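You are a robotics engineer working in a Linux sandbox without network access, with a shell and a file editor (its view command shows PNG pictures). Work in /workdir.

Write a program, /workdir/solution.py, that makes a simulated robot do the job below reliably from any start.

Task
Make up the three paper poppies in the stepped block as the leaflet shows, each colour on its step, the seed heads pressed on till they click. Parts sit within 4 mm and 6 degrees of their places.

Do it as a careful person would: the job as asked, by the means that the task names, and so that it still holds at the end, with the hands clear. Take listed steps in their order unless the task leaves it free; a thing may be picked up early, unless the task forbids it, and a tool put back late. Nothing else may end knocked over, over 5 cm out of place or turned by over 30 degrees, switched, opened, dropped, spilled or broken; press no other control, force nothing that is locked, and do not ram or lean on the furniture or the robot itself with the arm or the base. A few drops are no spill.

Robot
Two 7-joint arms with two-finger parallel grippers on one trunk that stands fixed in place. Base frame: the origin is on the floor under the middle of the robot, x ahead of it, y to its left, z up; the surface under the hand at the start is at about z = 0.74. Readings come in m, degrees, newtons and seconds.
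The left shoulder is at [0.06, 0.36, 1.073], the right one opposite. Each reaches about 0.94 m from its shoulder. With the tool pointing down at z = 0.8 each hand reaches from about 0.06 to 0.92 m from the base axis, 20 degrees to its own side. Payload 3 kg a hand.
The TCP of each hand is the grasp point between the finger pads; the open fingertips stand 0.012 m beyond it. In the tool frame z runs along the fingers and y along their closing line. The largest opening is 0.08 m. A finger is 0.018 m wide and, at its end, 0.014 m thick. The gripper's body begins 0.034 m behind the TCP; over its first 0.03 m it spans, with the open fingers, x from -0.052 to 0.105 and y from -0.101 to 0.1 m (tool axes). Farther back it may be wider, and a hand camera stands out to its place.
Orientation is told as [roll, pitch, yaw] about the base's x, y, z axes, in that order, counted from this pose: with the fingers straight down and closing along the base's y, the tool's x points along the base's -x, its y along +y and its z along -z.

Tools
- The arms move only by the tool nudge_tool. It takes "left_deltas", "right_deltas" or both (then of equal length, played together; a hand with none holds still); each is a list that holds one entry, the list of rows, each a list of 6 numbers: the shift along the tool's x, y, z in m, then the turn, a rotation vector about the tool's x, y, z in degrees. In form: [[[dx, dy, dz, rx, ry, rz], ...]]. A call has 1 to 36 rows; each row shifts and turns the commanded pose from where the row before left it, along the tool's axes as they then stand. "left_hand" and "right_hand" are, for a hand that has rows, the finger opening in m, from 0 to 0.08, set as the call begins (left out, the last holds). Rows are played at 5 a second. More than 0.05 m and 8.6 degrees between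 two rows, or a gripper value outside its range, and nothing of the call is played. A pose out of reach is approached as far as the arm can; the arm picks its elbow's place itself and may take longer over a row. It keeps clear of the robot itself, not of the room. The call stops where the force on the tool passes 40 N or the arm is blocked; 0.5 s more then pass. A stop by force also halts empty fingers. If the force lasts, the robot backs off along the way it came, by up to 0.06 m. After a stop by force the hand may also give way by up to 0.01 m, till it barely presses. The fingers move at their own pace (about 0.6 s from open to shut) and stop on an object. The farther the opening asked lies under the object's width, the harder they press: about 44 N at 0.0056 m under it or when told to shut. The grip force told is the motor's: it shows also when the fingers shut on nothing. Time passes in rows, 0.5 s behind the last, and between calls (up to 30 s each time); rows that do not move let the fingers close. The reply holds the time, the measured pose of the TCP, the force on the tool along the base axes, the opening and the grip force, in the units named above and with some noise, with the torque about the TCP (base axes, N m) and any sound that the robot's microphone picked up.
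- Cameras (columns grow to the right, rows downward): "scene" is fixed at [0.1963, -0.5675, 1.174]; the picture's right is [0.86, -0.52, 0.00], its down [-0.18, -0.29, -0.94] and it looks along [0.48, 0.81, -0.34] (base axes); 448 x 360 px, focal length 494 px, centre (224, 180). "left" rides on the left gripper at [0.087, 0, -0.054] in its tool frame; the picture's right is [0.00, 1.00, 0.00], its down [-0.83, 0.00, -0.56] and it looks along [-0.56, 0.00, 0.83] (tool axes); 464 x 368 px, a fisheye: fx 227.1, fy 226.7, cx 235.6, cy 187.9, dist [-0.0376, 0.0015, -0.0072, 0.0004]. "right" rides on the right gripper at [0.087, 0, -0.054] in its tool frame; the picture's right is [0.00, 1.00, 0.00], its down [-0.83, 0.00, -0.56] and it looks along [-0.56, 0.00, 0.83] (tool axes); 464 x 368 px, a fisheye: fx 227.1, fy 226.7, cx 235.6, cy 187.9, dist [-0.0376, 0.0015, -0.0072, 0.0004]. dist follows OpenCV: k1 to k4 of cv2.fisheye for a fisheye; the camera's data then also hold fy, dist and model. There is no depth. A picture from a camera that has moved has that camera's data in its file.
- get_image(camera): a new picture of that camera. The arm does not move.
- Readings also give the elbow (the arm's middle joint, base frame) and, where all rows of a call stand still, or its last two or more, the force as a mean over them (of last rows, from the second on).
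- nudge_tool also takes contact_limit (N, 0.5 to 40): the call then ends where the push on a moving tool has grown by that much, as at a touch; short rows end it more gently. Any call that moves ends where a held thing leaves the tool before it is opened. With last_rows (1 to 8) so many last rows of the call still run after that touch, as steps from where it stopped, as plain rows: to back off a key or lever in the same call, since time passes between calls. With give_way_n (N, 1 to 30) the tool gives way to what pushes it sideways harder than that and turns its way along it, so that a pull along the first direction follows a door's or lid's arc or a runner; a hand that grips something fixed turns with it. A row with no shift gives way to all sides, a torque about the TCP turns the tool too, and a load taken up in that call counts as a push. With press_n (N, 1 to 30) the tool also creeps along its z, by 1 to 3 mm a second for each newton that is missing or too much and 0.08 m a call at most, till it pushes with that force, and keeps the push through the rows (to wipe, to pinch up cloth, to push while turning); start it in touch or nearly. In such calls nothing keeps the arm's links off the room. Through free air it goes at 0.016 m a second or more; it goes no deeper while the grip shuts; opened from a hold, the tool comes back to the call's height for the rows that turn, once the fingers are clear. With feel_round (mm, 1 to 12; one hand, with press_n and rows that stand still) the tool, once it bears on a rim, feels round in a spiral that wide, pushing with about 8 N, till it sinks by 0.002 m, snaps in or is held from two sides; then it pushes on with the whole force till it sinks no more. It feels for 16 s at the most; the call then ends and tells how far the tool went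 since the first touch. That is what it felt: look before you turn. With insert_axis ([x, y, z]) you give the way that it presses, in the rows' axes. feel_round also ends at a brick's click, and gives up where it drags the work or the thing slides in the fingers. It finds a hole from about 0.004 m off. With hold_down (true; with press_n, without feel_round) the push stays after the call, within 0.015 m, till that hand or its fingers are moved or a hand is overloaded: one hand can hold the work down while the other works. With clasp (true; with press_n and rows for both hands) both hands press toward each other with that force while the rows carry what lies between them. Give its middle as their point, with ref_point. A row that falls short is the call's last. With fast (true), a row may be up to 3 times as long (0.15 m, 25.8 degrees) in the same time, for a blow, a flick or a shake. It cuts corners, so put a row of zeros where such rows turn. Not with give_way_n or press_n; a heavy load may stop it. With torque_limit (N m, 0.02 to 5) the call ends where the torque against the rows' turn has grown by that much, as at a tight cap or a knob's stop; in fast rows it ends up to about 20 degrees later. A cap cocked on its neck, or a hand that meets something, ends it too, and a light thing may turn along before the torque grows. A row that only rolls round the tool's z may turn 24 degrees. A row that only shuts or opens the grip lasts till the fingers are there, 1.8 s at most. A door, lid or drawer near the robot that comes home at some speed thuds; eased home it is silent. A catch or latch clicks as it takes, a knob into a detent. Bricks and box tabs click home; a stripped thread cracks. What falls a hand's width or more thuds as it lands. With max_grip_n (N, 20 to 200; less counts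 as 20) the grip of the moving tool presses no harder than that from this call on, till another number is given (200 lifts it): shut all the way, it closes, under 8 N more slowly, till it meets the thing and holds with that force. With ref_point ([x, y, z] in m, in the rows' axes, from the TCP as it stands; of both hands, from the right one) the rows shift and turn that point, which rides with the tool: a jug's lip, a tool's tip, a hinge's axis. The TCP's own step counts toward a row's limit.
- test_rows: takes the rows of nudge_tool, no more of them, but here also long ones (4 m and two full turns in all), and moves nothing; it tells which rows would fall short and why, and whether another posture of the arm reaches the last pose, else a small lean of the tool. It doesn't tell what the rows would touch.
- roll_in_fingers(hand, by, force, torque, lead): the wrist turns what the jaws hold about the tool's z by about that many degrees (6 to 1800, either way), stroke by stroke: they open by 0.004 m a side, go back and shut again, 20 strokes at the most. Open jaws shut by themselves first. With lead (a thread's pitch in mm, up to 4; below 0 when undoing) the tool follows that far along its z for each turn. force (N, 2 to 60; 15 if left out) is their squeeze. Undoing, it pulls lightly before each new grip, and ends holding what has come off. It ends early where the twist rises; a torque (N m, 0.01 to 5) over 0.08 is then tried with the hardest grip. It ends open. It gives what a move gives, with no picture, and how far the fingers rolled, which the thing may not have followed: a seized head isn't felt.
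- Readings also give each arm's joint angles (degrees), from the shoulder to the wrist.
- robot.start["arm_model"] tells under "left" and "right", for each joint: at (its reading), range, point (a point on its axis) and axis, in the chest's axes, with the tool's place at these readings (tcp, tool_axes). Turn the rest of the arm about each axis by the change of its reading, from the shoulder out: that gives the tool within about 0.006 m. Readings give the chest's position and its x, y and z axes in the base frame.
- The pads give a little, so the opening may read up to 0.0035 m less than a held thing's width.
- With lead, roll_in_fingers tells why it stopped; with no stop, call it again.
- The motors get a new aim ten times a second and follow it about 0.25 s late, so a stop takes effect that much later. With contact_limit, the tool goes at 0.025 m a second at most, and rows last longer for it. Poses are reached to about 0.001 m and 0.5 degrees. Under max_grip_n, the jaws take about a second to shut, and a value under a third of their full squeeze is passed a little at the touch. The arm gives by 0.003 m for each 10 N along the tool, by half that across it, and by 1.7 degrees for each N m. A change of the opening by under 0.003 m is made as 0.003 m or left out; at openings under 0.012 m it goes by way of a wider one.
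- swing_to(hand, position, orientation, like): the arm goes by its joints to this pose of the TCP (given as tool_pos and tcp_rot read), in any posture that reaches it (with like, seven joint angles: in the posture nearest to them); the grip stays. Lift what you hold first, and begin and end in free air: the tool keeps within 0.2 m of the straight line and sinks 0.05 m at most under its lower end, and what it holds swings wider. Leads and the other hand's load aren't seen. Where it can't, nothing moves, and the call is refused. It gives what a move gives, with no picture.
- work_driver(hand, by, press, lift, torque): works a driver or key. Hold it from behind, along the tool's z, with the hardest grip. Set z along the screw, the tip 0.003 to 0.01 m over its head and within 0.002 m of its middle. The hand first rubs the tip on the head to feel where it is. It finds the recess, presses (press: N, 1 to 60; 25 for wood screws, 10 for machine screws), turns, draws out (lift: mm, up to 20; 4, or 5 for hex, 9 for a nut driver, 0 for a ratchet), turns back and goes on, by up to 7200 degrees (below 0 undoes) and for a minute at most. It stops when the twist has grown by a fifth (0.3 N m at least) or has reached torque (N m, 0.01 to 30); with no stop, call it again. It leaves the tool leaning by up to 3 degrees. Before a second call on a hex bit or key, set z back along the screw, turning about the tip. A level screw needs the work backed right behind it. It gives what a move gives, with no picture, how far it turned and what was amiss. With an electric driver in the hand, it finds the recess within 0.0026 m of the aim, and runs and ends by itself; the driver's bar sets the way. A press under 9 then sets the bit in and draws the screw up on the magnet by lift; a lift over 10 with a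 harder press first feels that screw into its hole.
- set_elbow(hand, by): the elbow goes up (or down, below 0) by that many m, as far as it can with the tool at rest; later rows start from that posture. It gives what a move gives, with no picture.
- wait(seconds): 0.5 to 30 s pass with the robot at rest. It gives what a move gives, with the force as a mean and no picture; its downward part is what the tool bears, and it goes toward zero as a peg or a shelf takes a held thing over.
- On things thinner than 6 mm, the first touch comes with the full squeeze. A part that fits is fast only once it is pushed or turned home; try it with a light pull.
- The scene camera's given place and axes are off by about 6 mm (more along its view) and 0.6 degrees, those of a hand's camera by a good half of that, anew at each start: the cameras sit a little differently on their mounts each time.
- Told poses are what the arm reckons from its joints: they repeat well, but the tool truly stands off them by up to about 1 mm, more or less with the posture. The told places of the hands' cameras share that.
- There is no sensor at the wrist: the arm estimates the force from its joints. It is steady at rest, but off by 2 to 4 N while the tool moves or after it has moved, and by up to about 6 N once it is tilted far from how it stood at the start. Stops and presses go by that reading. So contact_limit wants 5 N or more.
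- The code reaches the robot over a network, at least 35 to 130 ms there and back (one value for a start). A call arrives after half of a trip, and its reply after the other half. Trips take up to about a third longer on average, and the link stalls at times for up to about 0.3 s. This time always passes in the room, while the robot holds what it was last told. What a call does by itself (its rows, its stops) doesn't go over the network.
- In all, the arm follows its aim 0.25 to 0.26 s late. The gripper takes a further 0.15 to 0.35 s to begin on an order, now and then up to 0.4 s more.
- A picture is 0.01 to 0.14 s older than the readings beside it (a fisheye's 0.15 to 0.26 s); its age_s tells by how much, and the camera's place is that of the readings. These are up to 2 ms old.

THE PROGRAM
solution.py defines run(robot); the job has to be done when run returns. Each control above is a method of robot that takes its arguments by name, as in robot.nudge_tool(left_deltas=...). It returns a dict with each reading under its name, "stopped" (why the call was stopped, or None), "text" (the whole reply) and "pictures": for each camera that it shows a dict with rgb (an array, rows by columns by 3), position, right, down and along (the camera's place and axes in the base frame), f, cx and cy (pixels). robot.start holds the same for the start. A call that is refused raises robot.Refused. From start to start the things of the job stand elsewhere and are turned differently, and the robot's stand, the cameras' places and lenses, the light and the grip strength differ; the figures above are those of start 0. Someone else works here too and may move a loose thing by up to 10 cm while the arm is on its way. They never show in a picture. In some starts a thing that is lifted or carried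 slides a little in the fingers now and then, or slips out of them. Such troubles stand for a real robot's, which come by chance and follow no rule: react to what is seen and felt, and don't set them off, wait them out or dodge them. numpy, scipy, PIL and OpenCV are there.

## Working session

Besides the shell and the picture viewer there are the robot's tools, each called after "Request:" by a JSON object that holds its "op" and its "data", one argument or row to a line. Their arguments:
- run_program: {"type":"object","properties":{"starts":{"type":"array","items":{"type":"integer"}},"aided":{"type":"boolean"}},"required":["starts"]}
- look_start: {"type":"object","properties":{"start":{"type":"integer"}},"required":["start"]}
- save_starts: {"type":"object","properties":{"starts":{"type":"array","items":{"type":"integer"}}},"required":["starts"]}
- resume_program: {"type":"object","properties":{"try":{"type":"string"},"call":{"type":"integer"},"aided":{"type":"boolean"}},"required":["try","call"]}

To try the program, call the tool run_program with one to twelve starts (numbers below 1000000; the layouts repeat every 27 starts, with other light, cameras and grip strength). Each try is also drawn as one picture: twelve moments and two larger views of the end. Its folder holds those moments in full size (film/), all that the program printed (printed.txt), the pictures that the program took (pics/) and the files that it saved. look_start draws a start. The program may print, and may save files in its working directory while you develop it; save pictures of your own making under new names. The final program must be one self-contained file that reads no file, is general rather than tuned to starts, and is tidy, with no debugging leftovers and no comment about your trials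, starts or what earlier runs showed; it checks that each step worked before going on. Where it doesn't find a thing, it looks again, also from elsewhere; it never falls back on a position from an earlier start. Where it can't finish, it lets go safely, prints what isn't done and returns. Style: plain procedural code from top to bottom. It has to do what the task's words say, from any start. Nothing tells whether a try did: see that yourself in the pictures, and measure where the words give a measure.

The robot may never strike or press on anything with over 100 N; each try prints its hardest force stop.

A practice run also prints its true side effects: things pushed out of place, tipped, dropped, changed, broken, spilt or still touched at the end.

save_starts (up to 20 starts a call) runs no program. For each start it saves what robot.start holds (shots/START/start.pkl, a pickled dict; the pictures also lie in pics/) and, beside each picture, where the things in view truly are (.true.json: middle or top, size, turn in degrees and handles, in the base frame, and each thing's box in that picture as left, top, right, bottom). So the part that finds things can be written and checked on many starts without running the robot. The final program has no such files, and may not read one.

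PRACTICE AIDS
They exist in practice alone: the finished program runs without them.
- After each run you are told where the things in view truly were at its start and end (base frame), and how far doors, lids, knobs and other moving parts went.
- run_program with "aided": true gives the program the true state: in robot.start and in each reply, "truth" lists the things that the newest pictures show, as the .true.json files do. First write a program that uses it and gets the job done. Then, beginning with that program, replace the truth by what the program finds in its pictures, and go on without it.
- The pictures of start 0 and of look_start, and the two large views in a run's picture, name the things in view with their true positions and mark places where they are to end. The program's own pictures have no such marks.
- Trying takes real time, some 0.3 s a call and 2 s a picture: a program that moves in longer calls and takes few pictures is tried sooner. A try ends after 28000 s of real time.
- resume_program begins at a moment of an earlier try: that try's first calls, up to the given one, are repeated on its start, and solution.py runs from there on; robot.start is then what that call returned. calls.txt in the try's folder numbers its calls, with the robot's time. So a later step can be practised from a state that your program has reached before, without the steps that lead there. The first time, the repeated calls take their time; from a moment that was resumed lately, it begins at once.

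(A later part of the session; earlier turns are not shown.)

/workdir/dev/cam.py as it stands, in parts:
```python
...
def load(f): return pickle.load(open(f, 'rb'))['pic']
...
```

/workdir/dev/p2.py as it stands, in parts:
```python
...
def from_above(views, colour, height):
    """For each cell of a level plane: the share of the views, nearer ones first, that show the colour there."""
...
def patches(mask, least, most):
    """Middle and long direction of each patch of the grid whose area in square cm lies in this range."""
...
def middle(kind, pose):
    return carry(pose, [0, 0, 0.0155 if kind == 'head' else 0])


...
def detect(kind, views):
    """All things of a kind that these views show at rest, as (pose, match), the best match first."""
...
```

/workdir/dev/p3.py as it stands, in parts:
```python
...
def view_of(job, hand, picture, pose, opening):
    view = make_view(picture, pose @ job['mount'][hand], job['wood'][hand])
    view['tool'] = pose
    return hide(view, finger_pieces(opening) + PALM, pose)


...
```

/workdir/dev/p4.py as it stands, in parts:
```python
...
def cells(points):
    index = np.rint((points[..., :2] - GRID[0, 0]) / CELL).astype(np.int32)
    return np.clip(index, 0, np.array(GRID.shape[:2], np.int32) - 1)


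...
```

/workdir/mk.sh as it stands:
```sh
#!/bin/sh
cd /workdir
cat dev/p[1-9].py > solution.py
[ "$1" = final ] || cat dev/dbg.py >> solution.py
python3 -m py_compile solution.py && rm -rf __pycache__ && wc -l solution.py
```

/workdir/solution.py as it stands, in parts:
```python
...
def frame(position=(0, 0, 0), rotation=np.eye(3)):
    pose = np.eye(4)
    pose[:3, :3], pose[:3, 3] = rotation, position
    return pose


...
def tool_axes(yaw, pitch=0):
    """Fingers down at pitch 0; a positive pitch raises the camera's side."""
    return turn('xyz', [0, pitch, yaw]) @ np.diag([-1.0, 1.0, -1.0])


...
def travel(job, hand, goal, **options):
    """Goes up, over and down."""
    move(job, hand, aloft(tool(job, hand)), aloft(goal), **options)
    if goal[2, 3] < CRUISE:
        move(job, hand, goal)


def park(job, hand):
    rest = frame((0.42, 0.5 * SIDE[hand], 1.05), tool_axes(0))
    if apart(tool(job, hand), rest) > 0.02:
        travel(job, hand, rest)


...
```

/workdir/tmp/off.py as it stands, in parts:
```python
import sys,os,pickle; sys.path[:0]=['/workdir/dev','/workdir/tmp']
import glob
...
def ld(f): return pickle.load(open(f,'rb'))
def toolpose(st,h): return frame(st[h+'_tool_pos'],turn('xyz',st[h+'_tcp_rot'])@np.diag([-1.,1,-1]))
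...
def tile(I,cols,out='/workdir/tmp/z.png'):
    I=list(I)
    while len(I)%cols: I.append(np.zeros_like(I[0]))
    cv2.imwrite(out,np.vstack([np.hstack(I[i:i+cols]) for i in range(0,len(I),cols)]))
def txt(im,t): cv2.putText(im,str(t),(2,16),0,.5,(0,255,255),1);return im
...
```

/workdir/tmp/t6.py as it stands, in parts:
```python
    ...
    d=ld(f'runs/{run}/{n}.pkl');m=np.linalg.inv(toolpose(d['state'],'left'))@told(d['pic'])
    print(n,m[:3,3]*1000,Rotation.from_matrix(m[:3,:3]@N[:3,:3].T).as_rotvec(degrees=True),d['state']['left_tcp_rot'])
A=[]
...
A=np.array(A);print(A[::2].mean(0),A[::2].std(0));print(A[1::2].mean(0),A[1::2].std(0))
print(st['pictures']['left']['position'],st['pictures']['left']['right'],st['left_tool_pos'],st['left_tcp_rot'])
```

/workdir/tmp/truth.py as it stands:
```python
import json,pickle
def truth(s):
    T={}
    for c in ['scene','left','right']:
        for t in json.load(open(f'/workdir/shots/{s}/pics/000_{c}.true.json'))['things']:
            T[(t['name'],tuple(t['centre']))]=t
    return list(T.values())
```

```bash
cd /workdir; grep -v '^    t=\|^  pic' runs/016_start0/log.txt | cut -c1-190
```

```text
SURVEY
SURVEYED 15 of 15 [array([ 0.4,  0.1, -2.6]), array([ 0.9,  1.4, -2.3])]
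TAKE head at [505.8 329.  748.8] build=False [(1.7, 'l', -8, 12), (1.6, 'l', 32, 12), (1.4, 'l', -8, 22)]
  close head v1 m0.15 moved [-0.1  0.6  0.2] est-true [-2.3 -0.5  0. ] tilt 90.0/90 yaw 15/15.0
  feel short [0.  0.1 0.2]
  close head v2 m0.87 moved [-0.1  0.5  0.1] est-true [-2.3 -0.2  0.1] tilt 90.0/90 yaw 14/15.0
DOWN head
  feel short [-0.  -0.4  0.3]
  close head v1 m1.00 moved [-0.7  8.2  0. ] est-true [-1.4 -0.3  0.1] tilt 90.0/90 yaw -7/84.0
TAKE head at [533.  -85.6 748.9] build=False [(4.0, 'l', -86, 0), (4.0, 'l', -96, 0), (4.0, 'l', -106, 0)]
  close head v1 m0.33 moved [ 2.   1.9 -0.1] est-true [-0.6  1.5 -0.2] tilt 90.0/90 yaw -6/-5.0
  feel short [ 0.5  0.3 -0.3]
  close head v2 m0.91 moved [-0.  -0.5  0.1] est-true [-0.6  1.3 -0.1] tilt 90.0/90 yaw -5/-5.0
DOWN head
  feel short [-0.2 -0.7  0.5]
  close head v1 m0.97 moved [-0.7  0.5 -0.1] est-true [-0.6  0.4 -0.1] tilt 90.0/90 yaw 39/130.0
TAKE head at [503.6 140.  748.9] build=False [(4.0, 'l', -108, 0), (4.0, 'r', 72, 0), (3.7, 'l', -88, 12)]
  close head v1 m0.87 moved [2.2 2.4 0.2] est-true [-0.1  0.9  0. ] tilt 90.0/90 yaw 94/93.0
  feel short [ 0.1  0.1 -0.1]
  close head v2 m0.77 moved [0.3 0.1 0.3] est-true [0.  1.  0.4] tilt 90.0/90 yaw 94/93.0
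DOWN head
  feel short [-0.1 -0.6  0.1]
  close head v1 m0.83 moved [-7.4 -1.   0.1] est-true [-0.1  0.5  0.4] tilt 90.0/90 yaw 75/-17.0
TAKE small pink at [764.8 221.  739.6] build=False [(2.4, 'l', 0, 0), (2.1, 'l', 0, 12), (2.0, 'l', 15, 12)]
  close small pink v1 m0.60 moved [ 0.5  0.4 -0.2] est-true [-0.6 -0.6 -0.1] tilt 0.0/0 yaw 147/-37.0
  feel short [-0.3 -0.2  1.1]
  close small pink v2 m0.90 moved [0.6 0.3 0.3] est-true [-0.1 -0.3  0.2] tilt 0.0/0 yaw 147/-37.0
DOWN small pink
  feel short [-0.1 -0.8  0.7]
  close small pink v1 m0.59 moved [-0.2 -0.7  0.1] est-true [-0.2  0.3  0.3] tilt 0.0/0 yaw 148/-37.0
TAKE stem at [780.7  12.6 746. ] build=True [(2.2, 'l', -45, 12), (2.1, 'l', -45, 22), (2.0, 'l', -90, 12)]
  close stem v1 m0.75 moved [0.6 1.4 0.1] est-true [-1.9  1.5  0.5] tilt 0.5/0 yaw 0/-85.0
  feel short [ 0.2 -0.2  0.1]
  close stem v2 m0.77 moved [ 0.5 -0.2  0.3] est-true [-1.9  1.8  0.8] tilt 1.1/0 yaw 0/-85.0
PUT stem 2 call 108
  hold stem m0.99 at [ 20.2   0.  108.5] change [-0.4  0.  -0.6] 0.3deg est-true [-1.5  1.7  0.4] tilt 0.3/1 yaw -3/-88.0
  mouth m1.00 [643.6 143.8 769.4] off nominal [-0.2  0.1 -0. ]
  feel short [ 0.1 -0.3  1.2]
  seated? stem est-true [-1.2  1.7 -1.1] tilt 0.0/1 yaw -93/-88.0
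  seated m0.95
TAKE stem at [785.6 -39.2 746. ] build=True [(2.9, 'l', -45, 12), (2.8, 'l', -45, 22), (2.8, 'l', -60, 22)]
  close stem v1 m0.73 moved [0.4 1.9 0.1] est-true [-1.1  2.1  0.6] tilt 0.4/0 yaw 0/-85.0
  feel short [0.  0.5 0.6]
  close stem v2 m0.76 moved [ 0.8 -0.4  0.4] est-true [-1.2  2.2  1. ] tilt 1.1/0 yaw 0/-85.0
PUT stem 1 call 133
  hold stem m0.99 at [ 18.5  -0.3 108.2] change [-0.5 -0.3 -0.7] 0.3deg est-true [-1.8  1.6  0.9] tilt 0.1/1 yaw -3/-88.0
  mouth m1.00 [647.8 237.5 781.3] off nominal [-0.4  0.1 -0. ]
  feel short [0.1 0.1 1.5]
  seated? stem est-true [-1.8  0.4 -1.2] tilt 0.0/0 yaw -93/-88.0
  seated m0.95
TAKE stem at [790.5 -90.9 745.9] build=True [(2.3, 'l', -60, 30), (2.2, 'l', -60, 22), (2.2, 'l', -75, 30)]
  close stem v1 m0.73 moved [0.3 4.1 0.2] est-true [-1.5  3.4  0.6] tilt 0.3/0 yaw -0/-85.0
  feel short [-0.   0.3 -0. ]
  close stem v2 m0.71 moved [-0.2 -0.1  0.3] est-true [-1.7  3.5  0.9] tilt 0.4/0 yaw -0/-85.0
PUT stem 0 call 154
  hold stem m0.99 at [49.8 -0.2 98.4] change [-2.9 -0.2  1.4] 1.7deg est-true [-3.1  2.1  0.1] tilt 1.9/0 yaw 27/-58.0
  mouth m1.00 [652.4 331.  792.8] off nominal [-0.7  0.1 -0. ]
  feel short [0.1 0.3 1.5]
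  seated? stem est-true [-0.9 -0.2 -1.6] tilt 0.0/0 yaw -93/-57.0
  seated m0.99
TAKE collar at [406.9 225.6 739.8] build=True [(4.0, 'l', -79, 0), (3.0, 'l', -94, 0), (2.0, 'l', -109, 0)]
  close collar v1 m0.92 moved [1.4 1.7 0.1] est-true [ 0.3  1.3 -0. ] tilt 0.0/0 yaw 85/86.0
  feel short [-0.8 -0.  -0.2]
  close collar v2 m0.90 moved [-0.1 -0.1  0.1] est-true [0.2 1.2 0.1] tilt 0.0/0 yaw 86/86.0
PUT collar 2 call 182
  hold collar m0.74 at [ 0.3 -0.  18.3] change [-0.2 -0.  -0.2] 0.3deg est-true [0.1 1.3 0.7] tilt 0.2/0 yaw 106/105.0
  mouth m0.91 [644.2 143.1 881.9] off nominal [ 1.2 -0.   0. ]
  feel short [-0.5 -1.1 22.2]
  feel short [ 1.  -0.1 23.2]
  feel short [ 1.  -0.7 23.4]
  feel short [ 0.6 -0.5 22.5]
  feel short [-0.1 -0.4 -0.6]
  seated? collar est-true [-0.9  1.1 -1.1] tilt 0.0/0 yaw -73/101.0
  seated m0.69
TAKE collar at [480.6  93.5 739.8] build=True [(3.8, 'l', -158, 0), (3.7, 'l', 7, 0), (3.7, 'l', 22, 0)]
  close collar v1 m0.92 moved [2.5 1.7 0.1] est-true [ 1.1  1.1 -0. ] tilt 0.0/0 yaw 7/-173.0
  feel short [-0.1 -0.1  0. ]
  close collar v2 m0.89 moved [ 0.1 -0.2  0.3] est-true [1.1 1.  0.3] tilt 0.0/0 yaw 7/-173.0
PUT collar 1 call 221
  hold collar m0.62 at [ 0.4  0.1 18.6] change [0.  0.1 0.2] 0.4deg est-true [0.8 0.9 0.4] tilt 0.2/0 yaw 34/-147.0
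  mouth m0.93 [649.2 237.1 893.8] off nominal [ 1.1  0.2 -0.1]
  feel short [-0.4 -0.4 -0.1]
  seated? collar est-true [-0.9  1.  -1.1] tilt 0.0/0 yaw -146/-147.0
  seated m0.71
TAKE collar at [542.6   4.9 739.9] build=True [(3.0, 'l', -61, 0), (3.0, 'l', -76, 0), (3.0, 'l', -46, 0)]
  close collar v1 m0.88 moved [1.6 1.6 0.2] est-true [-0.8  0.4  0.1] tilt 0.0/0 yaw -61/119.0
  feel short [0.4 0.2 0. ]
  close collar v2 m0.87 moved [0.1 0.1 0.2] est-true [-0.7  0.5  0.3] tilt 0.0/0 yaw -61/119.0
PUT collar 0 call 245
  hold collar m0.67 at [ 0.3 -0.1 18.7] change [ 0.1 -0.1  0. ] 0.4deg est-true [-0.1  1.1  0.8] tilt 0.3/0 yaw -58/122.0
  mouth m0.93 [653.3 331.3 905.9] off nominal [0.1 0.5 0. ]
  feel short [ 0.4 -0.6 -0.3]
  seated? collar est-true [-0.9  0.8 -1.1] tilt 0.0/0 yaw -58/122.0
  seated m0.79
TAKE large pink at [646.3 482.  739.8] build=True [(3.8, 'l', 60, 0), (3.2, 'l', -60, 0), (2.9, 'l', 45, 0)]
  close large pink v1 m0.98 moved [ 0.7 -0.2  0.2] est-true [ 0.  -0.1  0.4] tilt 0.0/0 yaw 52/48.0
  feel short [-0.2 -0.4 -0.1]
  close large pink v2 m0.86 moved [0.  0.1 0.2] est-true [ 0.  -0.   0.6] tilt 0.0/0 yaw 51/48.0
PUT large pink 2 call 270
  hold large pink m0.77 at [ 0.1  0.2 30.4] change [ 0.   0.2 -0.6] 0.3deg est-true [-0.1  0.6 -0.3] tilt 0.2/0 yaw -93/-97.0
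  mouth m0.59 [644.3 142.2 881.7] off nominal [ 1.3 -0.9 -0.1]
  feel short [ 0.2 -0.1  0.3]
  seated? large pink est-true [-1.9  1.1 -0.6] tilt 0.0/0 yaw -93/-96.0
  seated m0.95
TAKE large yellow at [439.7 449.3 739.9] build=True [(4.0, 'l', -45, 0), (4.0, 'l', -30, 0), (4.0, 'l', -60, 0)]
  close large yellow v1 m0.95 moved [ 0.4  1.6 -0.2] est-true [-0.9  0.9  0.2] tilt 0.0/0 yaw 56/124.0
  feel short [ 0.6 -0.2 -0. ]
  close large yellow v2 m0.89 moved [-0.  -0.1  0.4] est-true [-0.9  0.8  0.6] tilt 0.0/0 yaw 56/124.0
PUT large yellow 1 call 290
  hold large yellow m0.85 at [-0.2 -0.2 30.5] change [-0.2 -0.2 -0.3] 0.5deg est-true [-0.4  0.4  0.2] tilt 0.4/1 yaw 51/119.0
  mouth m0.79 [649.2 237.  893.7] off nominal [ 1.1  0.1 -0.1]
  feel short [-0.  -0.6  0.3]
  seated? large yellow est-true [-1.9  1.  -0.6] tilt 0.0/0 yaw -93/119.0
  seated m0.91
TAKE large orange at [641.7  10.3 739.9] build=True [(3.9, 'l', -45, 0), (3.9, 'l', -135, 0), (3.5, 'l', 45, 0)]
  close large orange v1 m0.98 moved [ 1.2  1.4 -0.1] est-true [-0.2  0.8  0.3] tilt 0.0/0 yaw 177/101.0
  feel short [ 0.3 -0.2  0. ]
  close large orange v2 m0.90 moved [-0.1 -0.1  0.3] est-true [-0.2  0.7  0.6] tilt 0.0/0 yaw 178/101.0
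PUT large orange 0 call 314
  hold large orange m0.83 at [ 0.6  0.  29.9] change [ 0.5  0.  -0.8] 0.7deg est-true [-0.9  0.7  0.8] tilt 0.9/0 yaw -166/119.0
  mouth m0.68 [653.5 330.8 905.9] off nominal [ 0.4 -0.1  0.1]
  feel short [-0.3 -0.6  0.7]
  seated? large orange est-true [-0.9  0.8 -0.6] tilt 0.0/0 yaw -93/119.0
  seated m0.92
TAKE small pink at [367.8 579.3 739.8] build=True [(4.0, 'l', 0, 0), (4.0, 'l', -15, 0), (4.0, 'l', -30, 0)]
  close small pink v1 m0.65 moved [-0.   0.5 -0.1] est-true [-0.3  0.8  0.1] tilt 0.0/0 yaw 147/-37.0
  feel short [-0.9 -0.8  1. ]
  close small pink v2 m0.94 moved [ 0.2 -0.2  0.1] est-true [-0.1  0.5  0.3] tilt 0.0/0 yaw 147/-37.0
PUT small pink 2 call 336
  hold small pink m0.40 at [-1.  -0.1 29.2] change [-0.1 -0.1  0.1] 0.2deg est-true [-0.5  0.4  0.2] tilt 0.5/0 yaw 88/-97.0
  mouth m0.99 [644.3 143.5 882.5] off nominal [1.2 0.4 0.6]
  feel short [-0.2  0.   0.2]
  seated? small pink est-true [-0.9  0.1 -0.6] tilt 0.0/0 yaw -93/-97.0
  seated m0.91
TAKE small yellow at [536.  255.4 739.8] build=True [(2.9, 'l', 0, 0), (2.9, 'l', -15, 0), (2.9, 'l', 15, 0)]
  close small yellow v1 m0.59 moved [0.9 0.8 0.1] est-true [-1.1  0.1  0.4] tilt 0.0/0 yaw 99/4.0
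  feel short [-0.3 -0.2 -0.2]
  close small yellow v2 m0.90 moved [-0.   0.   0.3] est-true [-1.1  0.1  0.6] tilt 0.0/0 yaw 98/4.0
PUT small yellow 1 call 361
  hold small yellow m0.54 at [ 0.4  0.  29.1] change [-0.1  0.   0.2] 0.1deg est-true [ 0.1  0.6 -0.3] tilt 0.3/0 yaw -4/-99.0
  mouth m0.95 [649.6 236.9 894.8] off nominal [ 1.5 -0.1  0.9]
  feel short [ 0.4  0.4 -0.2]
  seated? small yellow est-true [-0.9  1.  -0.6] tilt 0.0/0 yaw -93/-98.0
  seated m0.92
TAKE small orange at [756.8 450.5 739.7] build=True [(3.2, 'l', 0, 0), (3.0, 'l', -75, 0), (2.9, 'l', -45, 0)]
  close small orange v1 m0.68 moved [0.  0.7 0.1] est-true [-1.2  0.3  0.2] tilt 0.0/0 yaw 112/-163.0
  feel short [ 0.7 -0.6  0.1]
  close small orange v2 m0.88 moved [ 0.1 -0.2  0.5] est-true [-1.1  0.1  0.7] tilt 0.0/0 yaw 112/-163.0
PUT small orange 0 call 384
  hold small orange m0.42 at [-0.2 -0.3 28.6] change [-0.  -0.3 -0.6] 0.5deg est-true [-1.7  0.8  1. ] tilt 0.8/0 yaw 85/172.0
  mouth m0.88 [653.7 330.1 906.4] off nominal [ 0.5 -0.7  0.6]
  feel short [-0.6  0.1  0.5]
  seated? small orange est-true [-0.9  0.8 -0.6] tilt 0.0/0 yaw -93/175.0
  seated m0.89
TAKE head at [ 361.8 -252.5  749.4] build=True [(4.0, 'r', 75, 0)]
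  close head v1 m0.16 moved [-1.  -3.  -0.5] est-true [-0.5 -2.7 -0.1] tilt 90.0/90 yaw 72/-17.0
  feel short [0.5 0.8 0.4]
  close head v2 m0.92 moved [-0.1  0.2  0. ] est-true [-0.7 -2.5 -0. ] tilt 90.0/90 yaw 72/-17.0
OVER
  hold head m0.53 at [ 3.9 -0.   4.2] change [-0.1 -0.  -1.1] 0.1deg est-true [-0.1 -2.5 -1.1] tilt 45.4/45 yaw 90/-76.0
  feel short [-0.  -0.3  0.2]
PUT head 2 call 421
  hold head m0.93 at [ 0.5 -0.1 30.4] change [-0.  -0.1 -0.1] 0.0deg est-true [-0.6  1.4 -0.5] tilt 0.0/1 yaw -34/-54.0
  mouth m0.76 [644.4 143.  883. ] off nominal [ 1.3 -0.1  1.1]
  feel short [-0.2 -0.4 -0.1]
  seated? head est-true [-0.9  0.1 -1.6] tilt 0.0/0 yaw -98/-54.0
  seated m0.70
TAKE head at [ 355.4 -125.4  748.9] build=True [(4.0, 'r', 39, 0)]
  close head v1 m0.99 moved [-0.1 -2.5  0.1] est-true [-0.7 -2.  -0.1] tilt 90.0/90 yaw 40/130.0
  feel short [-0.4  0.1  0.1]
  close head v2 m0.90 moved [-0.4  0.5  0. ] est-true [-0.9 -1.7 -0. ] tilt 90.0/90 yaw 39/130.0
OVER
  hold head m0.52 at [ 4.9 -0.   4.3] change [-0.  -0.  -0.5] 0.0deg est-true [ 0.3 -2.8 -1.9] tilt 45.2/45 yaw 90/-103.0
  feel short [ 0.1 -0.5 -0.4]
PUT head 1 call 478
  hold head m0.93 at [-0.2  0.  30.6] change [-0.   0.   0.3] 0.0deg est-true [-0.9  1.1  0. ] tilt 0.2/0 yaw -28/-73.0
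  mouth m0.76 [648.8 236.9 894.4] off nominal [ 0.7 -0.1  0.5]
  feel short [-0.1 -0.8 -0. ]
  seated? head est-true [-0.9 -0.  -1.6] tilt 0.0/0 yaw -98/-72.0
  seated m0.64
TAKE head at [352.2   8.5 749.1] build=True [(3.8, 'r', -7, 0)]
  close head v1 m0.99 moved [-0.1 -1.3  0. ] est-true [-1.4 -1.4  0.1] tilt 90.0/90 yaw -6/84.0
  feel short [-0.2 -0.5 31.7]
TROUBLE something is in the way at the head match 0.9857142857142858
SURVEY
TROUBLE the left hand did not get there: out of reach match 0.9857142857142858
SURVEY
TROUBLE the left hand did not get there: out of reach match 0.9857142857142858
SURVEY
TROUBLE the left hand did not get there: out of reach match 0.9857142857142858
```

View /workdir/runs/016_start0/film.png

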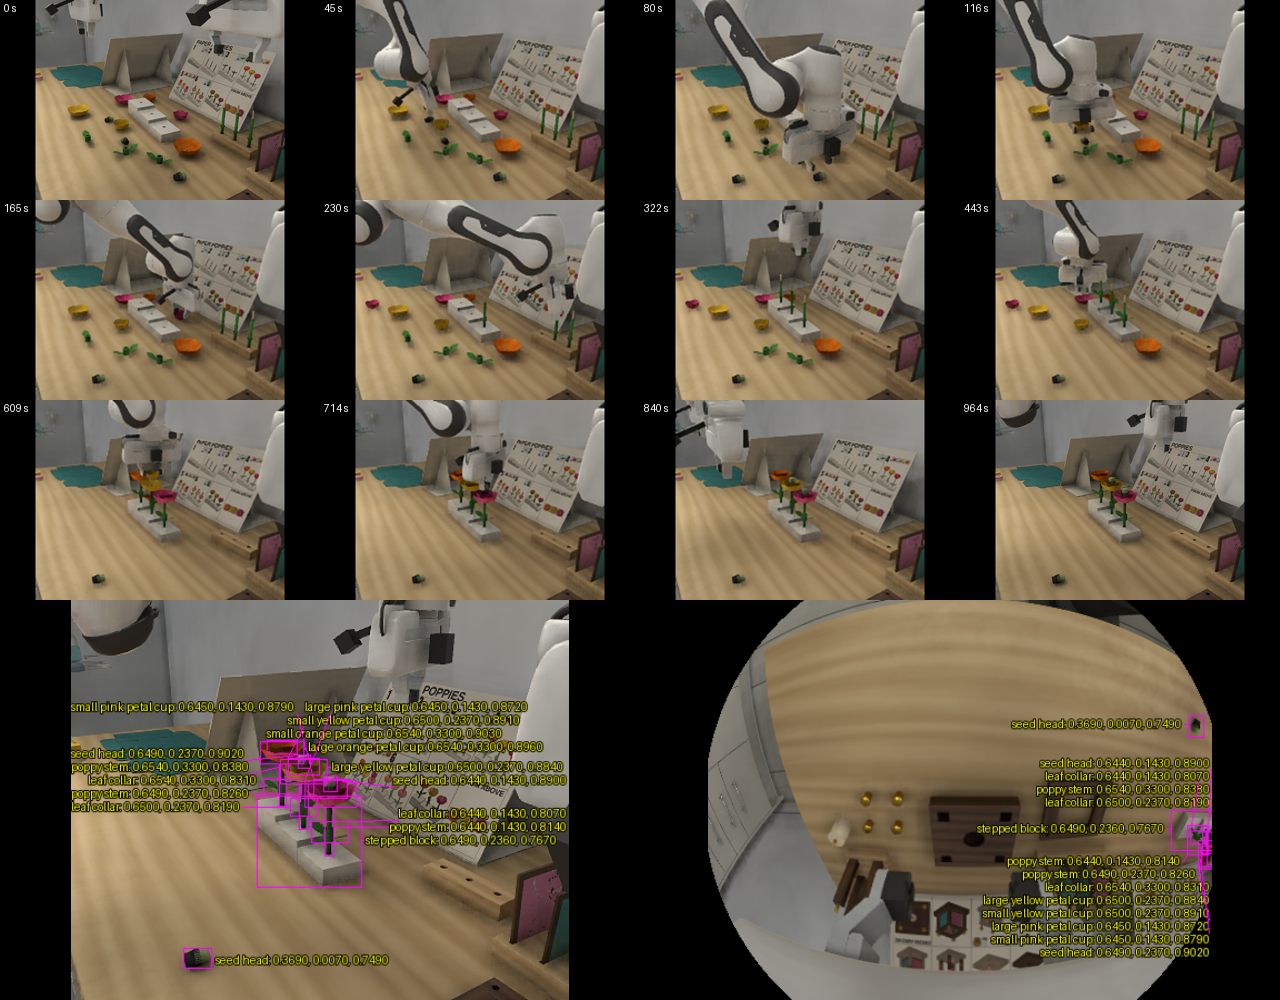

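```bash
cd /workdir && awk '/TAKE head at \[352.2/{f=1} f' runs/016_start0/log.txt | head -24 | cut -c1-330; echo; awk '/PUT head 2/{f=1} f' runs/016_start0/log.txt | head -36 | cut -c1-200;  awk '/PUT collar 2/{f=1} f' runs/016_start0/log.txt | head -24 | cut -c1-250; grep -c . runs/016_start0/log.txt; grep '^    t=' runs/016_start0/log.txt | grep -v "[0-9]  $" | cut -c1-260 | grep -v heard | head
```

```text
TAKE head at [352.2   8.5 749.1] build=True [(3.8, 'r', -7, 0)]
    t=824 l n=11 move [ 419.9  499.8 1050.2] [-0.1, 0.1, -0.1] F [-0.4, -1.1, 1.4] op 0.0218  
    t=828 r n=14 move [ 357.2    7.8 1029.5] [-0.2, -0.1, -6.8] F [-0.7, -1.6, 0.0] op 0.0437  
    t=830 r n=7 move [356.    7.7 794.1] [0.1, 0.0, -6.4] F [2.6, -0.5, 0.2] op 0.0437  
  pic 98 right
  close head v1 m0.99 moved [-0.1 -1.3  0. ] est-true [-1.4 -1.4  0.1] tilt 90.0/90 yaw -6/84.0
    t=831 r n=2 move [357.4   7.1 789.8] [0.1, 0.0, -5.6] F [0.7, -0.7, -0.8] op 0.0437  
    t=832 r n=2 move [355.9   6.7 789.6] [0.1, 0.0, -5.6] F [2.1, -0.1, 0.4] op 0.0437  
    t=833 r n=2 move [357.2   7.1 790.8] [-0.3, 0.2, -5.6] F [-0.3, 0.1, 0.3] op 0.0437  
    t=834 r n=2 move [356.5   6.3 789.8] [0.1, 0.0, -5.6] F [2.5, -1.8, -1.0] op 0.0437  
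    t=835 r n=9 feel_to [356.4   6.2 785.8] [0.1, 0.0, -5.6] F [-0.2, 0.2, -1.2] op 0.0437 stopped in row 3 (right hand): the force on the tool changed by as much as was asked; the commanded pose now lies on the row's line, as far along as the tool got 
  feel short [-0.2 -0.5 31.7]
TROUBLE something is in the way at the head match 0.9857142857142858
    t=836 l n=2 recover [ 420.1  499.9 1050.6] [-0.1, 0.1, -0.2] F [0.3, -1.1, 0.4] op 0.0218  
    t=840 r n=18 recover [ 356.1    6.2 1030.5] [0.2, 0.0, -5.6] F [0.6, 0.5, 0.0] op 0.0437  
SURVEY
    t=844 r n=14 move [ 418.8 -499.9 1051. ] [0.0, 0.0, -0.1] F [1.4, -0.3, 0.0] op 0.0437  
    t=845 l n=4 move [ 419.6  550.4 1050.7] [-0.2, 0.1, -0.2] F [0.4, -2.5, 1.0] op 0.0218  
  pic 99 left
    t=848 l n=10 move [ 740.7  550.9 1050. ] [0.1, 0.1, 0.3] F [1.2, -1.7, 0.3] op 0.0218  
  pic 100 left
    t=850 l n=8 move [ 769.7  299.7 1050. ] [0.0, -0.2, 0.0] F [0.8, -1.5, 0.1] op 0.0218  
  pic 101 left
    t=852 l n=7 move [ 740.    80.6 1049.8] [0.1, -0.2, -0.4] F [0.1, -1.2, -0.3] op 0.0218  

PUT head 2 call 421
    t=707 l n=11 move [ 621.9  131.5 1030.7] [0.0, -0.4, -63.4] F [-0.8, -0.7, -0.5] op 0.0168  
    t=708 l n=4 move [620.3 131.1 937.3] [0.0, -0.5, -63.0] F [1.0, -1.1, -0.6] op 0.0168  
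  pic 87 left
    t=710 l n=3 move [665.6 154.2 938.4] [0.0, -0.5, -63.0] F [2.2, -1.3, 1.2] op 0.0168  
  pic 88 left
  hold head m0.93 at [ 0.5 -0.1 30.4] change [-0.  -0.1 -0.1] 0.0deg est-true [-0.6  1.4 -0.5] tilt 0.0/1 yaw -34/-54.0
  mouth m0.76 [644.4 143.  883. ] off nominal [ 1.3 -0.1  1.1]
    t=711 l n=2 move [644.1 143.1 928.2] [-0.1, -0.5, -63.4] F [2.8, -4.9, 0.4] op 0.0168  
    t=712 l n=2 move [644.9 142.2 917.4] [0.0, -0.5, -63.5] F [-0.2, -2.8, -0.8] op 0.0168  
    t=713 l n=2 move [644.  143.  917.7] [0.0, -0.5, -63.0] F [0.4, -1.9, -1.4] op 0.0168  
    t=714 l n=2 move [644.8 142.3 917.7] [-0.1, -0.5, -63.0] F [1.2, -2.1, -1.0] op 0.0168  
    t=715 l n=2 move [644.7 143.8 917.6] [0.2, -0.9, -63.5] F [-0.1, -3.1, -0.6] op 0.0168  
    t=716 l n=3 feel_to [644.3 142.4 907.3] [0.0, -0.5, -63.5] F [0.2, -2.4, -0.8] op 0.0168  
  feel short [-0.2 -0.4 -0.1]
    t=717 l n=4 push [644.2 142.5 906.2] [0.0, -0.5, -63.5] F [0.1, -2.8, -0.7] op 0.0168  
    t=719 l n=4 push [644.5 142.5 905.1] [0.0, -0.5, -63.5] F [0.6, -3.4, 0.4] op 0.0168  
    t=720 l n=4 push [644.7 142.3 905. ] [0.0, -0.5, -63.5] F [0.2, -3.6, 3.2] op 0.0168  
    t=721 l n=4 push [644.5 142.1 904.7] [0.1, -0.6, -63.5] F [0.9, -3.3, 7.9] op 0.0168  
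    t=723 l n=4 push [644.6 141.7 904.8] [0.1, -0.4, -63.0] F [0.4, -4.1, 10.1] op 0.0168  
    t=724 l n=4 push [644.  142.5 904.6] [0.3, -0.5, -63.5] F [0.5, -1.6, 13.3] op 0.0168  
    t=725 l n=4 push [644.8 142.1 903.5] [-0.1, -0.5, -63.5] F [1.7, 0.0, 14.2] op 0.0168  ['heard: snap']
    t=727 l n=5 push [643.8 142.7 903.5] [0.0, -0.7, -63.5] F [1.3, -0.4, 11.5] op 0.0168  
    t=728 l n=5 push [643.9 142.8 903.6] [0.1, -0.4, -63.5] F [1.2, 0.7, 6.8] op 0.0168  
    t=730 l n=5 push [644.7 142.5 904. ] [-0.1, -0.3, -63.5] F [1.6, -1.8, 4.7] op 0.0168  
    t=732 l n=5 push [644.2 142.3 905.1] [0.0, -0.3, -63.5] F [0.5, -2.3, -1.3] op 0.0168  
    t=734 l n=7 set_fingers [644.3 142.4 905.2] [-0.4, -0.5, -63.5] F [0.5, -2.3, 0.5] op 0.0218  
    t=736 l n=6 move [643.6 143.  950.4] [-0.4, -0.5, -63.5] F [0.2, -1.6, -0.8] op 0.0218  
  pic 89 left
  seated? head est-true [-0.9  0.1 -1.6] tilt 0.0/0 yaw -98/-54.0
  seated m0.70
TAKE head at [ 355.4 -125.4  748.9] build=True [(4.0, 'r', 39, 0)]
    t=740 l n=13 move [ 421.4  500.  1050.6] [0.1, 0.3, -0.1] F [0.3, -1.4, 0.8] op 0.0218  
    t=743 r n=11 move [ 358.8 -122.7 1028.5] [-0.2, 0.0, 39.0] F [-0.1, 0.1, -0.2] op 0.0437  
    t=745 r n=7 move [ 358.1 -122.7  794.4] [-0.2, 0.0, 39.0] F [0.1, -0.5, 0.1] op 0.0437  
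  pic 90 right
PUT collar 2 call 182
    t=322 l n=13 move [ 621.9  130.1 1030.4] [0.3, -0.4, -58.3] F [-0.7, -0.1, 0.8] op 0.0156  
    t=323 l n=4 move [621.7 129.6 926.6] [0.1, 0.0, -58.3] F [1.8, -1.6, -0.6] op 0.0156  
  pic 39 left
    t=325 l n=3 move [665.2 156.2 926. ] [0.1, -0.4, -58.3] F [-0.1, -0.2, 0.3] op 0.0156  
  pic 40 left
  hold collar m0.74 at [ 0.3 -0.  18.3] change [-0.2 -0.  -0.2] 0.3deg est-true [0.1 1.3 0.7] tilt 0.2/0 yaw 106/105.0
  mouth m0.91 [644.2 143.1 881.9] off nominal [ 1.2 -0.   0. ]
    t=326 l n=2 move [643.8 142.7 915.4] [0.0, -0.3, -57.7] F [0.1, -2.1, 0.6] op 0.0156  
    t=327 l n=2 move [643.9 143.2 904.4] [-0.4, -0.6, -57.7] F [2.0, -1.1, -0.7] op 0.0156  
    t=328 l n=2 move [644.8 142.7 904.4] [0.0, -0.3, -57.8] F [0.6, -0.1, -0.2] op 0.0156  
    t=328 l n=2 move [644.2 142.9 904.2] [0.0, -0.3, -57.7] F [0.6, -2.0, 0.0] op 0.0156  
    t=331 l n=13 feel_to [643.8 141.9 875.4] [0.2, -0.8, -57.8] F [0.5, -0.8, 0.6] op 0.0163 stopped in row 10 (left hand): the force on the tool changed by as much as was asked; the commanded pose now lies on the row's line, as far along as the tool
  feel short [-0.5 -1.1 22.2]
    t=332 l n=2 move [646.1 143.6 879.6] [-0.3, -0.4, -58.2] F [-0.4, -2.2, 0.1] op 0.0163  
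    t=333 l n=2 move [645.5 142.6 879.5] [0.0, -0.9, -57.7] F [-0.6, -2.9, 0.5] op 0.0163  
    t=334 l n=2 move [644.7 143.1 879.5] [-0.3, -0.4, -57.7] F [-1.1, -3.2, -1.0] op 0.0163  
    t=335 l n=2 move [646.3 143.5 879.7] [0.2, -0.2, -57.7] F [-0.4, -2.1, 1.4] op 0.0163  
    t=336 l n=7 feel_to [646.5 142.9 876.4] [0.4, -0.7, -57.7] F [1.1, -1.0, 1.0] op 0.0163 stopped in row 3 (left hand): the force on the tool changed by as much as was asked; the commanded pose now lies on the row's line, as far along as the tool g
  feel short [ 1.  -0.1 23.2]
    t=337 l n=2 move [643.6 144.8 880.1] [-0.3, -0.4, -57.7] F [2.7, -2.0, 0.4] op 0.0163  
    t=338 l n=2 move [644.4 144.2 879.9] [-0.3, -0.4, -57.7] F [2.6, -2.0, 0.0] op 0.0163  
    t=339 l n=2 move [644.  143.9 881.1] [0.4, -0.7, -58.2] F [0.5, -1.6, 0.9] op 0.0163  
    t=340 l n=2 move [644.2 144.1 881. ] [-0.2, -0.4, -57.7] F [1.1, -1.2, 0.7] op 0.0163  
881
    t=290 l n=7 feel_to [650.4 332.6 881.1] [0.3, -28.3, -33.3] F [1.4, -1.3, 1.4] op 0.0077 stopped in row 7 (left hand): the force on the tool changed by as much as was asked; the commanded pose now lies on the row's line, as far along as the tool got 
    t=331 l n=13 feel_to [643.8 141.9 875.4] [0.2, -0.8, -57.8] F [0.5, -0.8, 0.6] op 0.0163 stopped in row 10 (left hand): the force on the tool changed by as much as was asked; the commanded pose now lies on the row's line, as far along as the tool got 
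    t=336 l n=7 feel_to [646.5 142.9 876.4] [0.4, -0.7, -57.7] F [1.1, -1.0, 1.0] op 0.0163 stopped in row 3 (left hand): the force on the tool changed by as much as was asked; the commanded pose now lies on the row's line, as far along as the tool got 
    t=341 l n=7 feel_to [645.3 143.5 876.6] [-0.1, -0.7, -57.7] F [0.3, -0.7, 1.5] op 0.0163 stopped in row 3 (left hand): the force on the tool changed by as much as was asked; the commanded pose now lies on the row's line, as far along as the tool got 
    t=344 l n=7 feel_to [643.7 142.5 875.7] [0.2, -0.5, -57.7] F [1.4, -1.2, 0.5] op 0.0163 stopped in row 4 (left hand): the force on the tool changed by as much as was asked; the commanded pose now lies on the row's line, as far along as the tool got 
    t=535 l n=8 feel_to [653.4 330.1 912.6] [0.0, -0.7, -26.4] F [0.4, 0.7, 1.3] op 0.0374 stopped in row 8 (left hand): the force on the tool changed by as much as was asked; the commanded pose now lies on the row's line, as far along as the tool got 
    t=835 r n=9 feel_to [356.4   6.2 785.8] [0.1, 0.0, -5.6] F [-0.2, 0.2, -1.2] op 0.0437 stopped in row 3 (right hand): the force on the tool changed by as much as was asked; the commanded pose now lies on the row's line, as far along as the tool got 
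    t=879 l n=7 move [ 683.7   12.8 1050.6] [0.1, 0.2, -59.9] F [0.6, -1.6, -0.9] op 0.0218  ['left hand out of reach, approached as far as the arm can: row 6 (row 6: joint 1 at its end (1 is at the shoulder); short by 0.032 m and 0.0 degrees)']
    t=921 l n=7 move [ 684.8   13.2 1050.5] [-0.2, -0.1, -60.1] F [0.2, -1.1, -1.1] op 0.0218  ['left hand out of reach, approached as far as the arm can: row 6 (row 6: joint 1 at its end (1 is at the shoulder); short by 0.034 m and 0.0 degrees)']
    t=962 l n=7 move [ 685.2   13.6 1049.9] [-0.2, -0.1, -59.9] F [-0.8, -0.9, 0.0] op 0.0218  ['left hand out of reach, approached as far as the arm can: row 6 (row 6: joint 1 at its end (1 is at the shoulder); short by 0.033 m and 0.0 degrees)']
```

```bash
cd /workdir && cat >> tmp/off.py <<'E'

def pk(run,n):
    return ld(glob.glob(f'/workdir/runs/{run:03d}_start*/p{n:03d}.pkl')[0])
def vw(run,n,job=None):
    d=pk(run,n);job=job or d['job'];h=d['hand']
    return view_of(job,h,d['pic'],toolpose(d['state'],h),d['state'][h+'_opening'])
def raw(run,ns,cols=3,sc=1.2):
    I=[]
    for n in ns:
        d=pk(run,n);i=cv2.resize(d['pic']['rgb'][::-1,::-1,::-1],None,fx=sc,fy=sc,interpolation=cv2.INTER_CUBIC)
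        i=np.clip(i*(150/np.percentile(i,80)),0,255).astype(np.uint8)
        I.append(txt(np.ascontiguousarray(i),f"{n} {d['hand']} {d['why'][-3]}"))
    tile(I,cols)
E
cat > tmp/t7.py <<'E'
import sys; sys.path.insert(0,'/workdir/tmp')
from off import *
V=[vw(16,n) for n in range(99,108)]
for p,q in detect('head',V): print(middle('head',p),q)
print([ (p,d) for p,d in patches(from_above(V,'pale',0.012)>0.5,0.1,90)])
a=from_above(V,'pale',0.012);c=cells(np.array([0.369,0.007]));print(a[c[0]-6:c[0]+7,c[1]-4:c[1]+5])
d=pk(16,99);print(d['state'].keys())
for n in (1,6,20,40,60,80,99,102,103,108,109,110): 
    d=pk(16,n);print(n,d['state']['left_tool_pos'],d['state']['left_tcp_rot'],d['state']['left_joint angles'],d['state']['left_elbow'])
s=ld('/workdir/shots/0/start.pkl');m=s['arm_model']['left']
print(m.keys() if hasattr(m,'keys') else m)
print([j['range'] for j in m['joints']] if 'joints' in m else '')
E
python3 tmp/t7.py
```

```text
[0.37 0.01 0.75] 0.8205128205128205
[(array([0.21, 0.36]), np.float64(0.0)), (array([0.22, 0.33]), np.float64(-74.51812173396324)), (array([0.22, 0.37]), np.float64(45.0)), (array([0.23, 0.35]), np.float64(0.0)), (array([0.23, 0.36]), np.float64(45.0)), (array([0.37, 0.01]), np.float64(81.86989764584402)), (array([0.49, 0.84]), np.float64(-28.154966237009116)), (array([0.6 , 0.78]), np.float64(0.0)), (array([0.72, 0.83]), np.float64(0.0)), (array([0.74, 0.84]), np.float64(22.49999999999947)), (array([0.75, 0.84]), np.float64(44.99999999999999)), (array([0.75, 0.88]), np.float64(90.0)), (array([ 0.78, -0.28]), np.float64(0.0)), (array([ 0.81, -0.29]), np.float64(-45.00000000000106)), (array([0.89, 0.77]), np.float64(0.0)), (array([0.95, 0.77]), np.float64(45.000000000000014))]
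[[0.   0.   0.   0.   0.   0.   0.   0.   0.  ]
 [0.   0.   0.   0.   0.   0.   0.   0.   0.  ]
 [0.   0.   0.   0.   0.   0.   0.   0.   0.  ]
 [0.   0.   0.   0.   0.   0.   0.   0.   0.  ]
 [0.   0.45 0.18 0.36 0.   0.   0.   0.   0.  ]
 [0.   0.83 1.   1.   1.   0.82 1.   0.19 0.  ]
 [0.   1.   1.   1.   1.   1.   1.   0.19 0.19]
 [0.   1.   1.   1.   1.   1.   1.   0.19 0.19]
 [0.38 1.   1.   1.   1.   1.   1.   0.53 0.19]
 [0.   1.   1.   1.   1.   1.   1.   0.19 0.19]
 [0.   0.83 1.   1.   1.   1.   0.65 0.   0.  ]
 [0.   0.   0.   0.   0.18 0.   0.   0.   0.  ]
 [0.   0.   0.   0.   0.   0.   0.   0.   0.  ]]
dict_keys(['stopped', 'text', 'time_s', 'left_tool_pos', 'left_tcp_rot', 'left_contact_force', 'left_wrist_torque', 'left_opening', 'left_finger_force', 'left_joint angles', 'left_elbow', 'right_tool_pos', 'right_tcp_rot', 'right_contact_force', 'right_wrist_torque', 'right_opening', 'right_finger_force', 'right_joint angles', 'right_elbow', "left joints allow a turn about the tool's z of", 'chest position', 'chest axes'])
1 [0.4201, 0.5508, 1.0501] [0.0, 0.0, 0.1] [-9.7, -24.2, -17.5, 145.8, -8.4, 57.7, -21.1] [-0.001, 0.3751, 1.3929]
6 [0.4211, 0.3003, 1.0501] [-0.1, 0.0, 0.0] [22.2, -31.9, -12.3, 152.4, -7.4, 59.1, 15.6] [-0.0249, 0.413, 1.3841]
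20 [0.7651, 0.2218, 0.7694] [0.1, 0.0, 0.1] [28.6, 56.7, -22.4, 81.2, 25.6, 47.2, -2.1] [0.3438, 0.241, 1.1831]
40 [0.6652, 0.1562, 0.926] [0.1, -0.4, -58.3] [30.3, 25.3, -12.8, 106.7, 7.5, 48.5, -44.5] [0.249, 0.2709, 1.324]
60 [0.6677, 0.2536, 0.9512] [-0.1, 0.1, -50.3] [30.2, 20.9, -21.8, 110.6, 10.0, 50.5, -47.0] [0.2349, 0.2942, 1.3411]
80 [0.6632, 0.354, 0.9611] [0.4, 0.4, -24.9] [40.6, 22.0, -42.7, 113.1, 18.1, 52.0, -36.2] [0.2292, 0.289, 1.3429]
99 [0.4196, 0.5504, 1.0507] [-0.2, 0.1, -0.2] [37.8, -46.6, -58.5, 143.0, -40.6, 71.4, 4.8] [-0.0551, 0.5381, 1.322]
102 [0.74, 0.0806, 1.0498] [0.1, -0.2, -0.4] [163.7, -60.0, -105.5, 65.3, -56.8, 89.9, 44.4] [0.356, 0.364, 1.2121]
103 [0.4198, 0.0791, 1.0512] [-0.1, 0.1, 0.3] [119.3, -51.4, -69.2, 133.6, -48.6, 76.7, 75.5] [0.239, 0.5221, 1.293]
108 [0.3597, 0.4498, 1.0504] [-0.1, -0.2, -60.0] [55.1, -83.4, -55.2, 154.2, -55.4, 98.1, -26.1] [-0.0612, 0.652, 1.1558]
109 [0.6801, 0.4512, 1.0508] [0.1, 0.1, -59.9] [108.4, -64.4, -85.3, 97.6, -64.1, 90.9, -32.6] [0.227, 0.6019, 1.216]
110 [0.7097, 0.1994, 1.0494] [0.1, 0.2, -60.0] [138.8, -62.4, -91.5, 86.9, -62.5, 90.3, -14.6] [0.3261, 0.4831, 1.2171]
dict_keys(['at', 'range', 'point', 'axis', 'slides', 'tcp', 'tool_axes'])
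```

```bash
cd /workdir && grep -n "" runs/016_start0/calls.txt | sed -n '1,3p;100,104p' | cut -c1-200; python3 - <<'E'
import pickle
s=pickle.load(open('/workdir/shots/0/start.pkl','rb'));print(s['arm_model']['left']['range'],s['arm_model']['right']['range'])
E
cat > dev/e10.py <<'E'
def run(robot):
    job = {'robot': robot, 'reply': robot.start, 'heard': []}
    def show(t):
        r = job['reply']; print(t, r['time_s'], r['left_tool_pos'], r['left_joint angles'], r['left_elbow'], [l for l in r['text'].split('\n') if not l.startswith(('left_', 'right_', 'chest', 'time_s', 'pictures', 'left joints', 'right joints'))])
    park(job, 'right')
    for k in range(2):
        for p, y in (((0.42, 0.5), 0), ((0.77, 0.3), -90), ((0.6, -0.1), -150), ((0.36, 0.0), 30), ((0.65, 0.15), -60)):
            travel(job, 'left', frame([*p, 1.04], tool_axes(y))); show('went')
            if k:
                job['reply'] = robot.set_elbow(hand='left', by=0.2); show('   elbow')
    job['reply'] = robot.swing_to(hand='left', position=job['reply']['left_tool_pos'], orientation=job['reply']['left_tcp_rot'], like=[20, 20, 0, 100, 0, 60, -40]); show('swing')
E
cat dev/p[1-4].py dev/e10.py > solution.py
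```

```text
1:1 2.6 s nudge_tool
2:2 4.9 s nudge_tool
3:3 4.9 s get_image
100:100 150.4 s nudge_tool
101:101 151.3 s nudge_tool
102:102 153.7 s nudge_tool
103:103 154.6 s nudge_tool
104:104 155.6 s nudge_tool
[[-164.0, 164.0], [-99.0, 99.0], [-164.0, 164.0], [6.0, 174.0], [-164.0, 164.0], [-33.0, 179.0], [-209.0, 119.0]] [[-164.0, 164.0], [-99.0, 99.0], [-164.0, 164.0], [6.0, 174.0], [-164.0, 164.0], [-33.0, 179.0], [-209.0, 119.0]]
```

Request:
{"op": "run_program", "data": {
  "starts": [0],
  "aided": true
}}

```text
start 0: the program ran to its end; ended at 45 s after 17 calls; force stops 0; side effects: none; picture: runs/017_start0/film.png
truly, at the start (base frame, m): stepped block middle [0.649, 0.236, 0.767], turned -93.0 degrees; poppy stem middle [0.783, 0.013, 0.814], turned -85.0 degrees; leaf collar middle [0.482, 0.094, 0.751], turned -173.0 degrees; large orange petal cup middle [0.643, 0.011, 0.754], turned 101.0 degrees; small orange petal cup middle [0.758, 0.451, 0.753], turned -163.0 degrees; poppy stem middle [0.787, -0.038, 0.814], turned -85.0 degrees; leaf collar middle [0.545, 0.006, 0.751], turned 119.0 degrees; large yellow petal cup middle [0.441, 0.45, 0.754], turned 124.0 degrees; small yellow petal cup middle [0.538, 0.256, 0.753], turned 4.0 degrees; poppy stem middle [0.792, -0.09, 0.814], turned -85.0 degrees; leaf collar middle [0.408, 0.226, 0.751], turned 86.0 degrees; large pink petal cup middle [0.647, 0.482, 0.754], turned 48.0 degrees; small pink petal cup middle [0.766, 0.222, 0.753], turned -37.0 degrees; seed head middle [0.523, 0.334, 0.749], turned 15.0 degrees; seed head middle [0.505, 0.157, 0.749], turned 93.0 degrees; seed head middle [0.551, -0.087, 0.749], turned -5.0 degrees
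truly, at the end (base frame, m): stepped block middle [0.649, 0.236, 0.767], turned -93.0 degrees; poppy stem middle [0.783, 0.013, 0.814], turned -85.0 degrees; leaf collar middle [0.482, 0.094, 0.751], turned -173.0 degrees; large orange petal cup middle [0.643, 0.011, 0.754], turned 101.0 degrees; small orange petal cup middle [0.758, 0.451, 0.753], turned -163.0 degrees; poppy stem middle [0.787, -0.038, 0.814], turned -85.0 degrees; leaf collar middle [0.545, 0.006, 0.751], turned 119.0 degrees; large yellow petal cup middle [0.441, 0.45, 0.754], turned 124.0 degrees; small yellow petal cup middle [0.538, 0.256, 0.753], turned 4.0 degrees; poppy stem middle [0.792, -0.09, 0.814], turned -85.0 degrees; leaf collar middle [0.408, 0.226, 0.751], turned 86.0 degrees; large pink petal cup middle [0.647, 0.482, 0.754], turned 48.0 degrees; small pink petal cup middle [0.766, 0.222, 0.753], turned -37.0 degrees; seed head middle [0.523, 0.334, 0.749], turned 15.0 degrees; seed head middle [0.505, 0.157, 0.749], turned 93.0 degrees; seed head middle [0.551, -0.087, 0.749], turned -5.0 degrees
went 4.5 [0.4197, 0.5002, 1.0396] [-7.7, -27.1, -13.2, 150.3, -7.1, 56.4, -15.5] [-0.014, 0.3691, 1.3909] []
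went 7.9 [0.7707, 0.2991, 1.0398] [6.4, 31.8, -2.0, 77.8, 1.0, 70.6, -85.9] [0.2959, 0.3362, 1.2979] []
went 11.0 [0.6009, -0.1008, 1.0397] [29.5, 31.8, 14.6, 79.0, -8.4, 70.2, -104.8] [0.2541, 0.227, 1.2998] []
went 16.5 [0.3609, 0.0017, 1.0397] [37.5, -11.8, 12.0, 136.4, 3.4, 55.1, 77.3] [0.061, 0.3372, 1.399] []
went 19.9 [0.6504, 0.1491, 1.041] [21.8, 15.0, -2.4, 103.2, 0.6, 61.9, -40.9] [0.2111, 0.3032, 1.3571] []
went 23.0 [0.4201, 0.5002, 1.0388] [0.3, -28.1, -21.0, 150.2, -11.4, 56.7, -12.4] [-0.0209, 0.39, 1.3877] []
   elbow 24.2 [0.4206, 0.4995, 1.0387] [-18.6, -26.3, -2.6, 150.4, -1.1, 55.8, -20.6] [-0.0039, 0.342, 1.3931] ['left hand out of reach, approached as far as the arm can: row 1']
went 27.6 [0.7704, 0.3019, 1.0394] [-2.0, 31.9, 8.9, 78.2, -4.9, 70.5, -82.6] [0.297, 0.355, 1.2978] []
   elbow 28.5 [0.7703, 0.3021, 1.0394] [-2.0, 31.8, 8.9, 78.2, -4.9, 70.4, -82.5] [0.296, 0.3552, 1.298] ['left hand out of reach, approached as far as the arm can: row 1']
went 31.6 [0.6003, -0.1005, 1.0382] [20.9, 33.7, 26.5, 78.7, -15.4, 71.4, -101.4] [0.268, 0.2409, 1.295] []
   elbow 32.8 [0.5999, -0.1009, 1.0387] [33.0, 31.4, 9.9, 79.1, -5.7, 70.2, -106.4] [0.2479, 0.22, 1.3] ['left hand out of reach, approached as far as the arm can: row 1']
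went 38.4 [0.3606, 0.0014, 1.0387] [46.3, -11.5, 3.7, 136.6, 0.9, 54.7, 79.2] [0.0682, 0.3439, 1.3988] []
   elbow 39.2 [0.3607, 0.0014, 1.0386] [46.3, -11.5, 3.7, 136.6, 0.9, 54.7, 79.1] [0.069, 0.343, 1.3989] ['left hand out of reach, approached as far as the arm can: row 1']
went 42.6 [0.6499, 0.1499, 1.0404] [29.2, 15.2, -10.5, 103.4, 2.8, 61.8, -42.1] [0.2081, 0.295, 1.357] []
   elbow 43.4 [0.65, 0.15, 1.0404] [29.2, 15.1, -10.5, 103.4, 2.8, 61.7, -42.0] [0.2081, 0.295, 1.357] ['left hand out of reach, approached as far as the arm can: row 1']
swing 44.6 [0.6503, 0.1494, 1.0408] [17.2, 15.0, 2.8, 103.3, -1.2, 61.7, -39.4] [0.2131, 0.309, 1.3569] []
```

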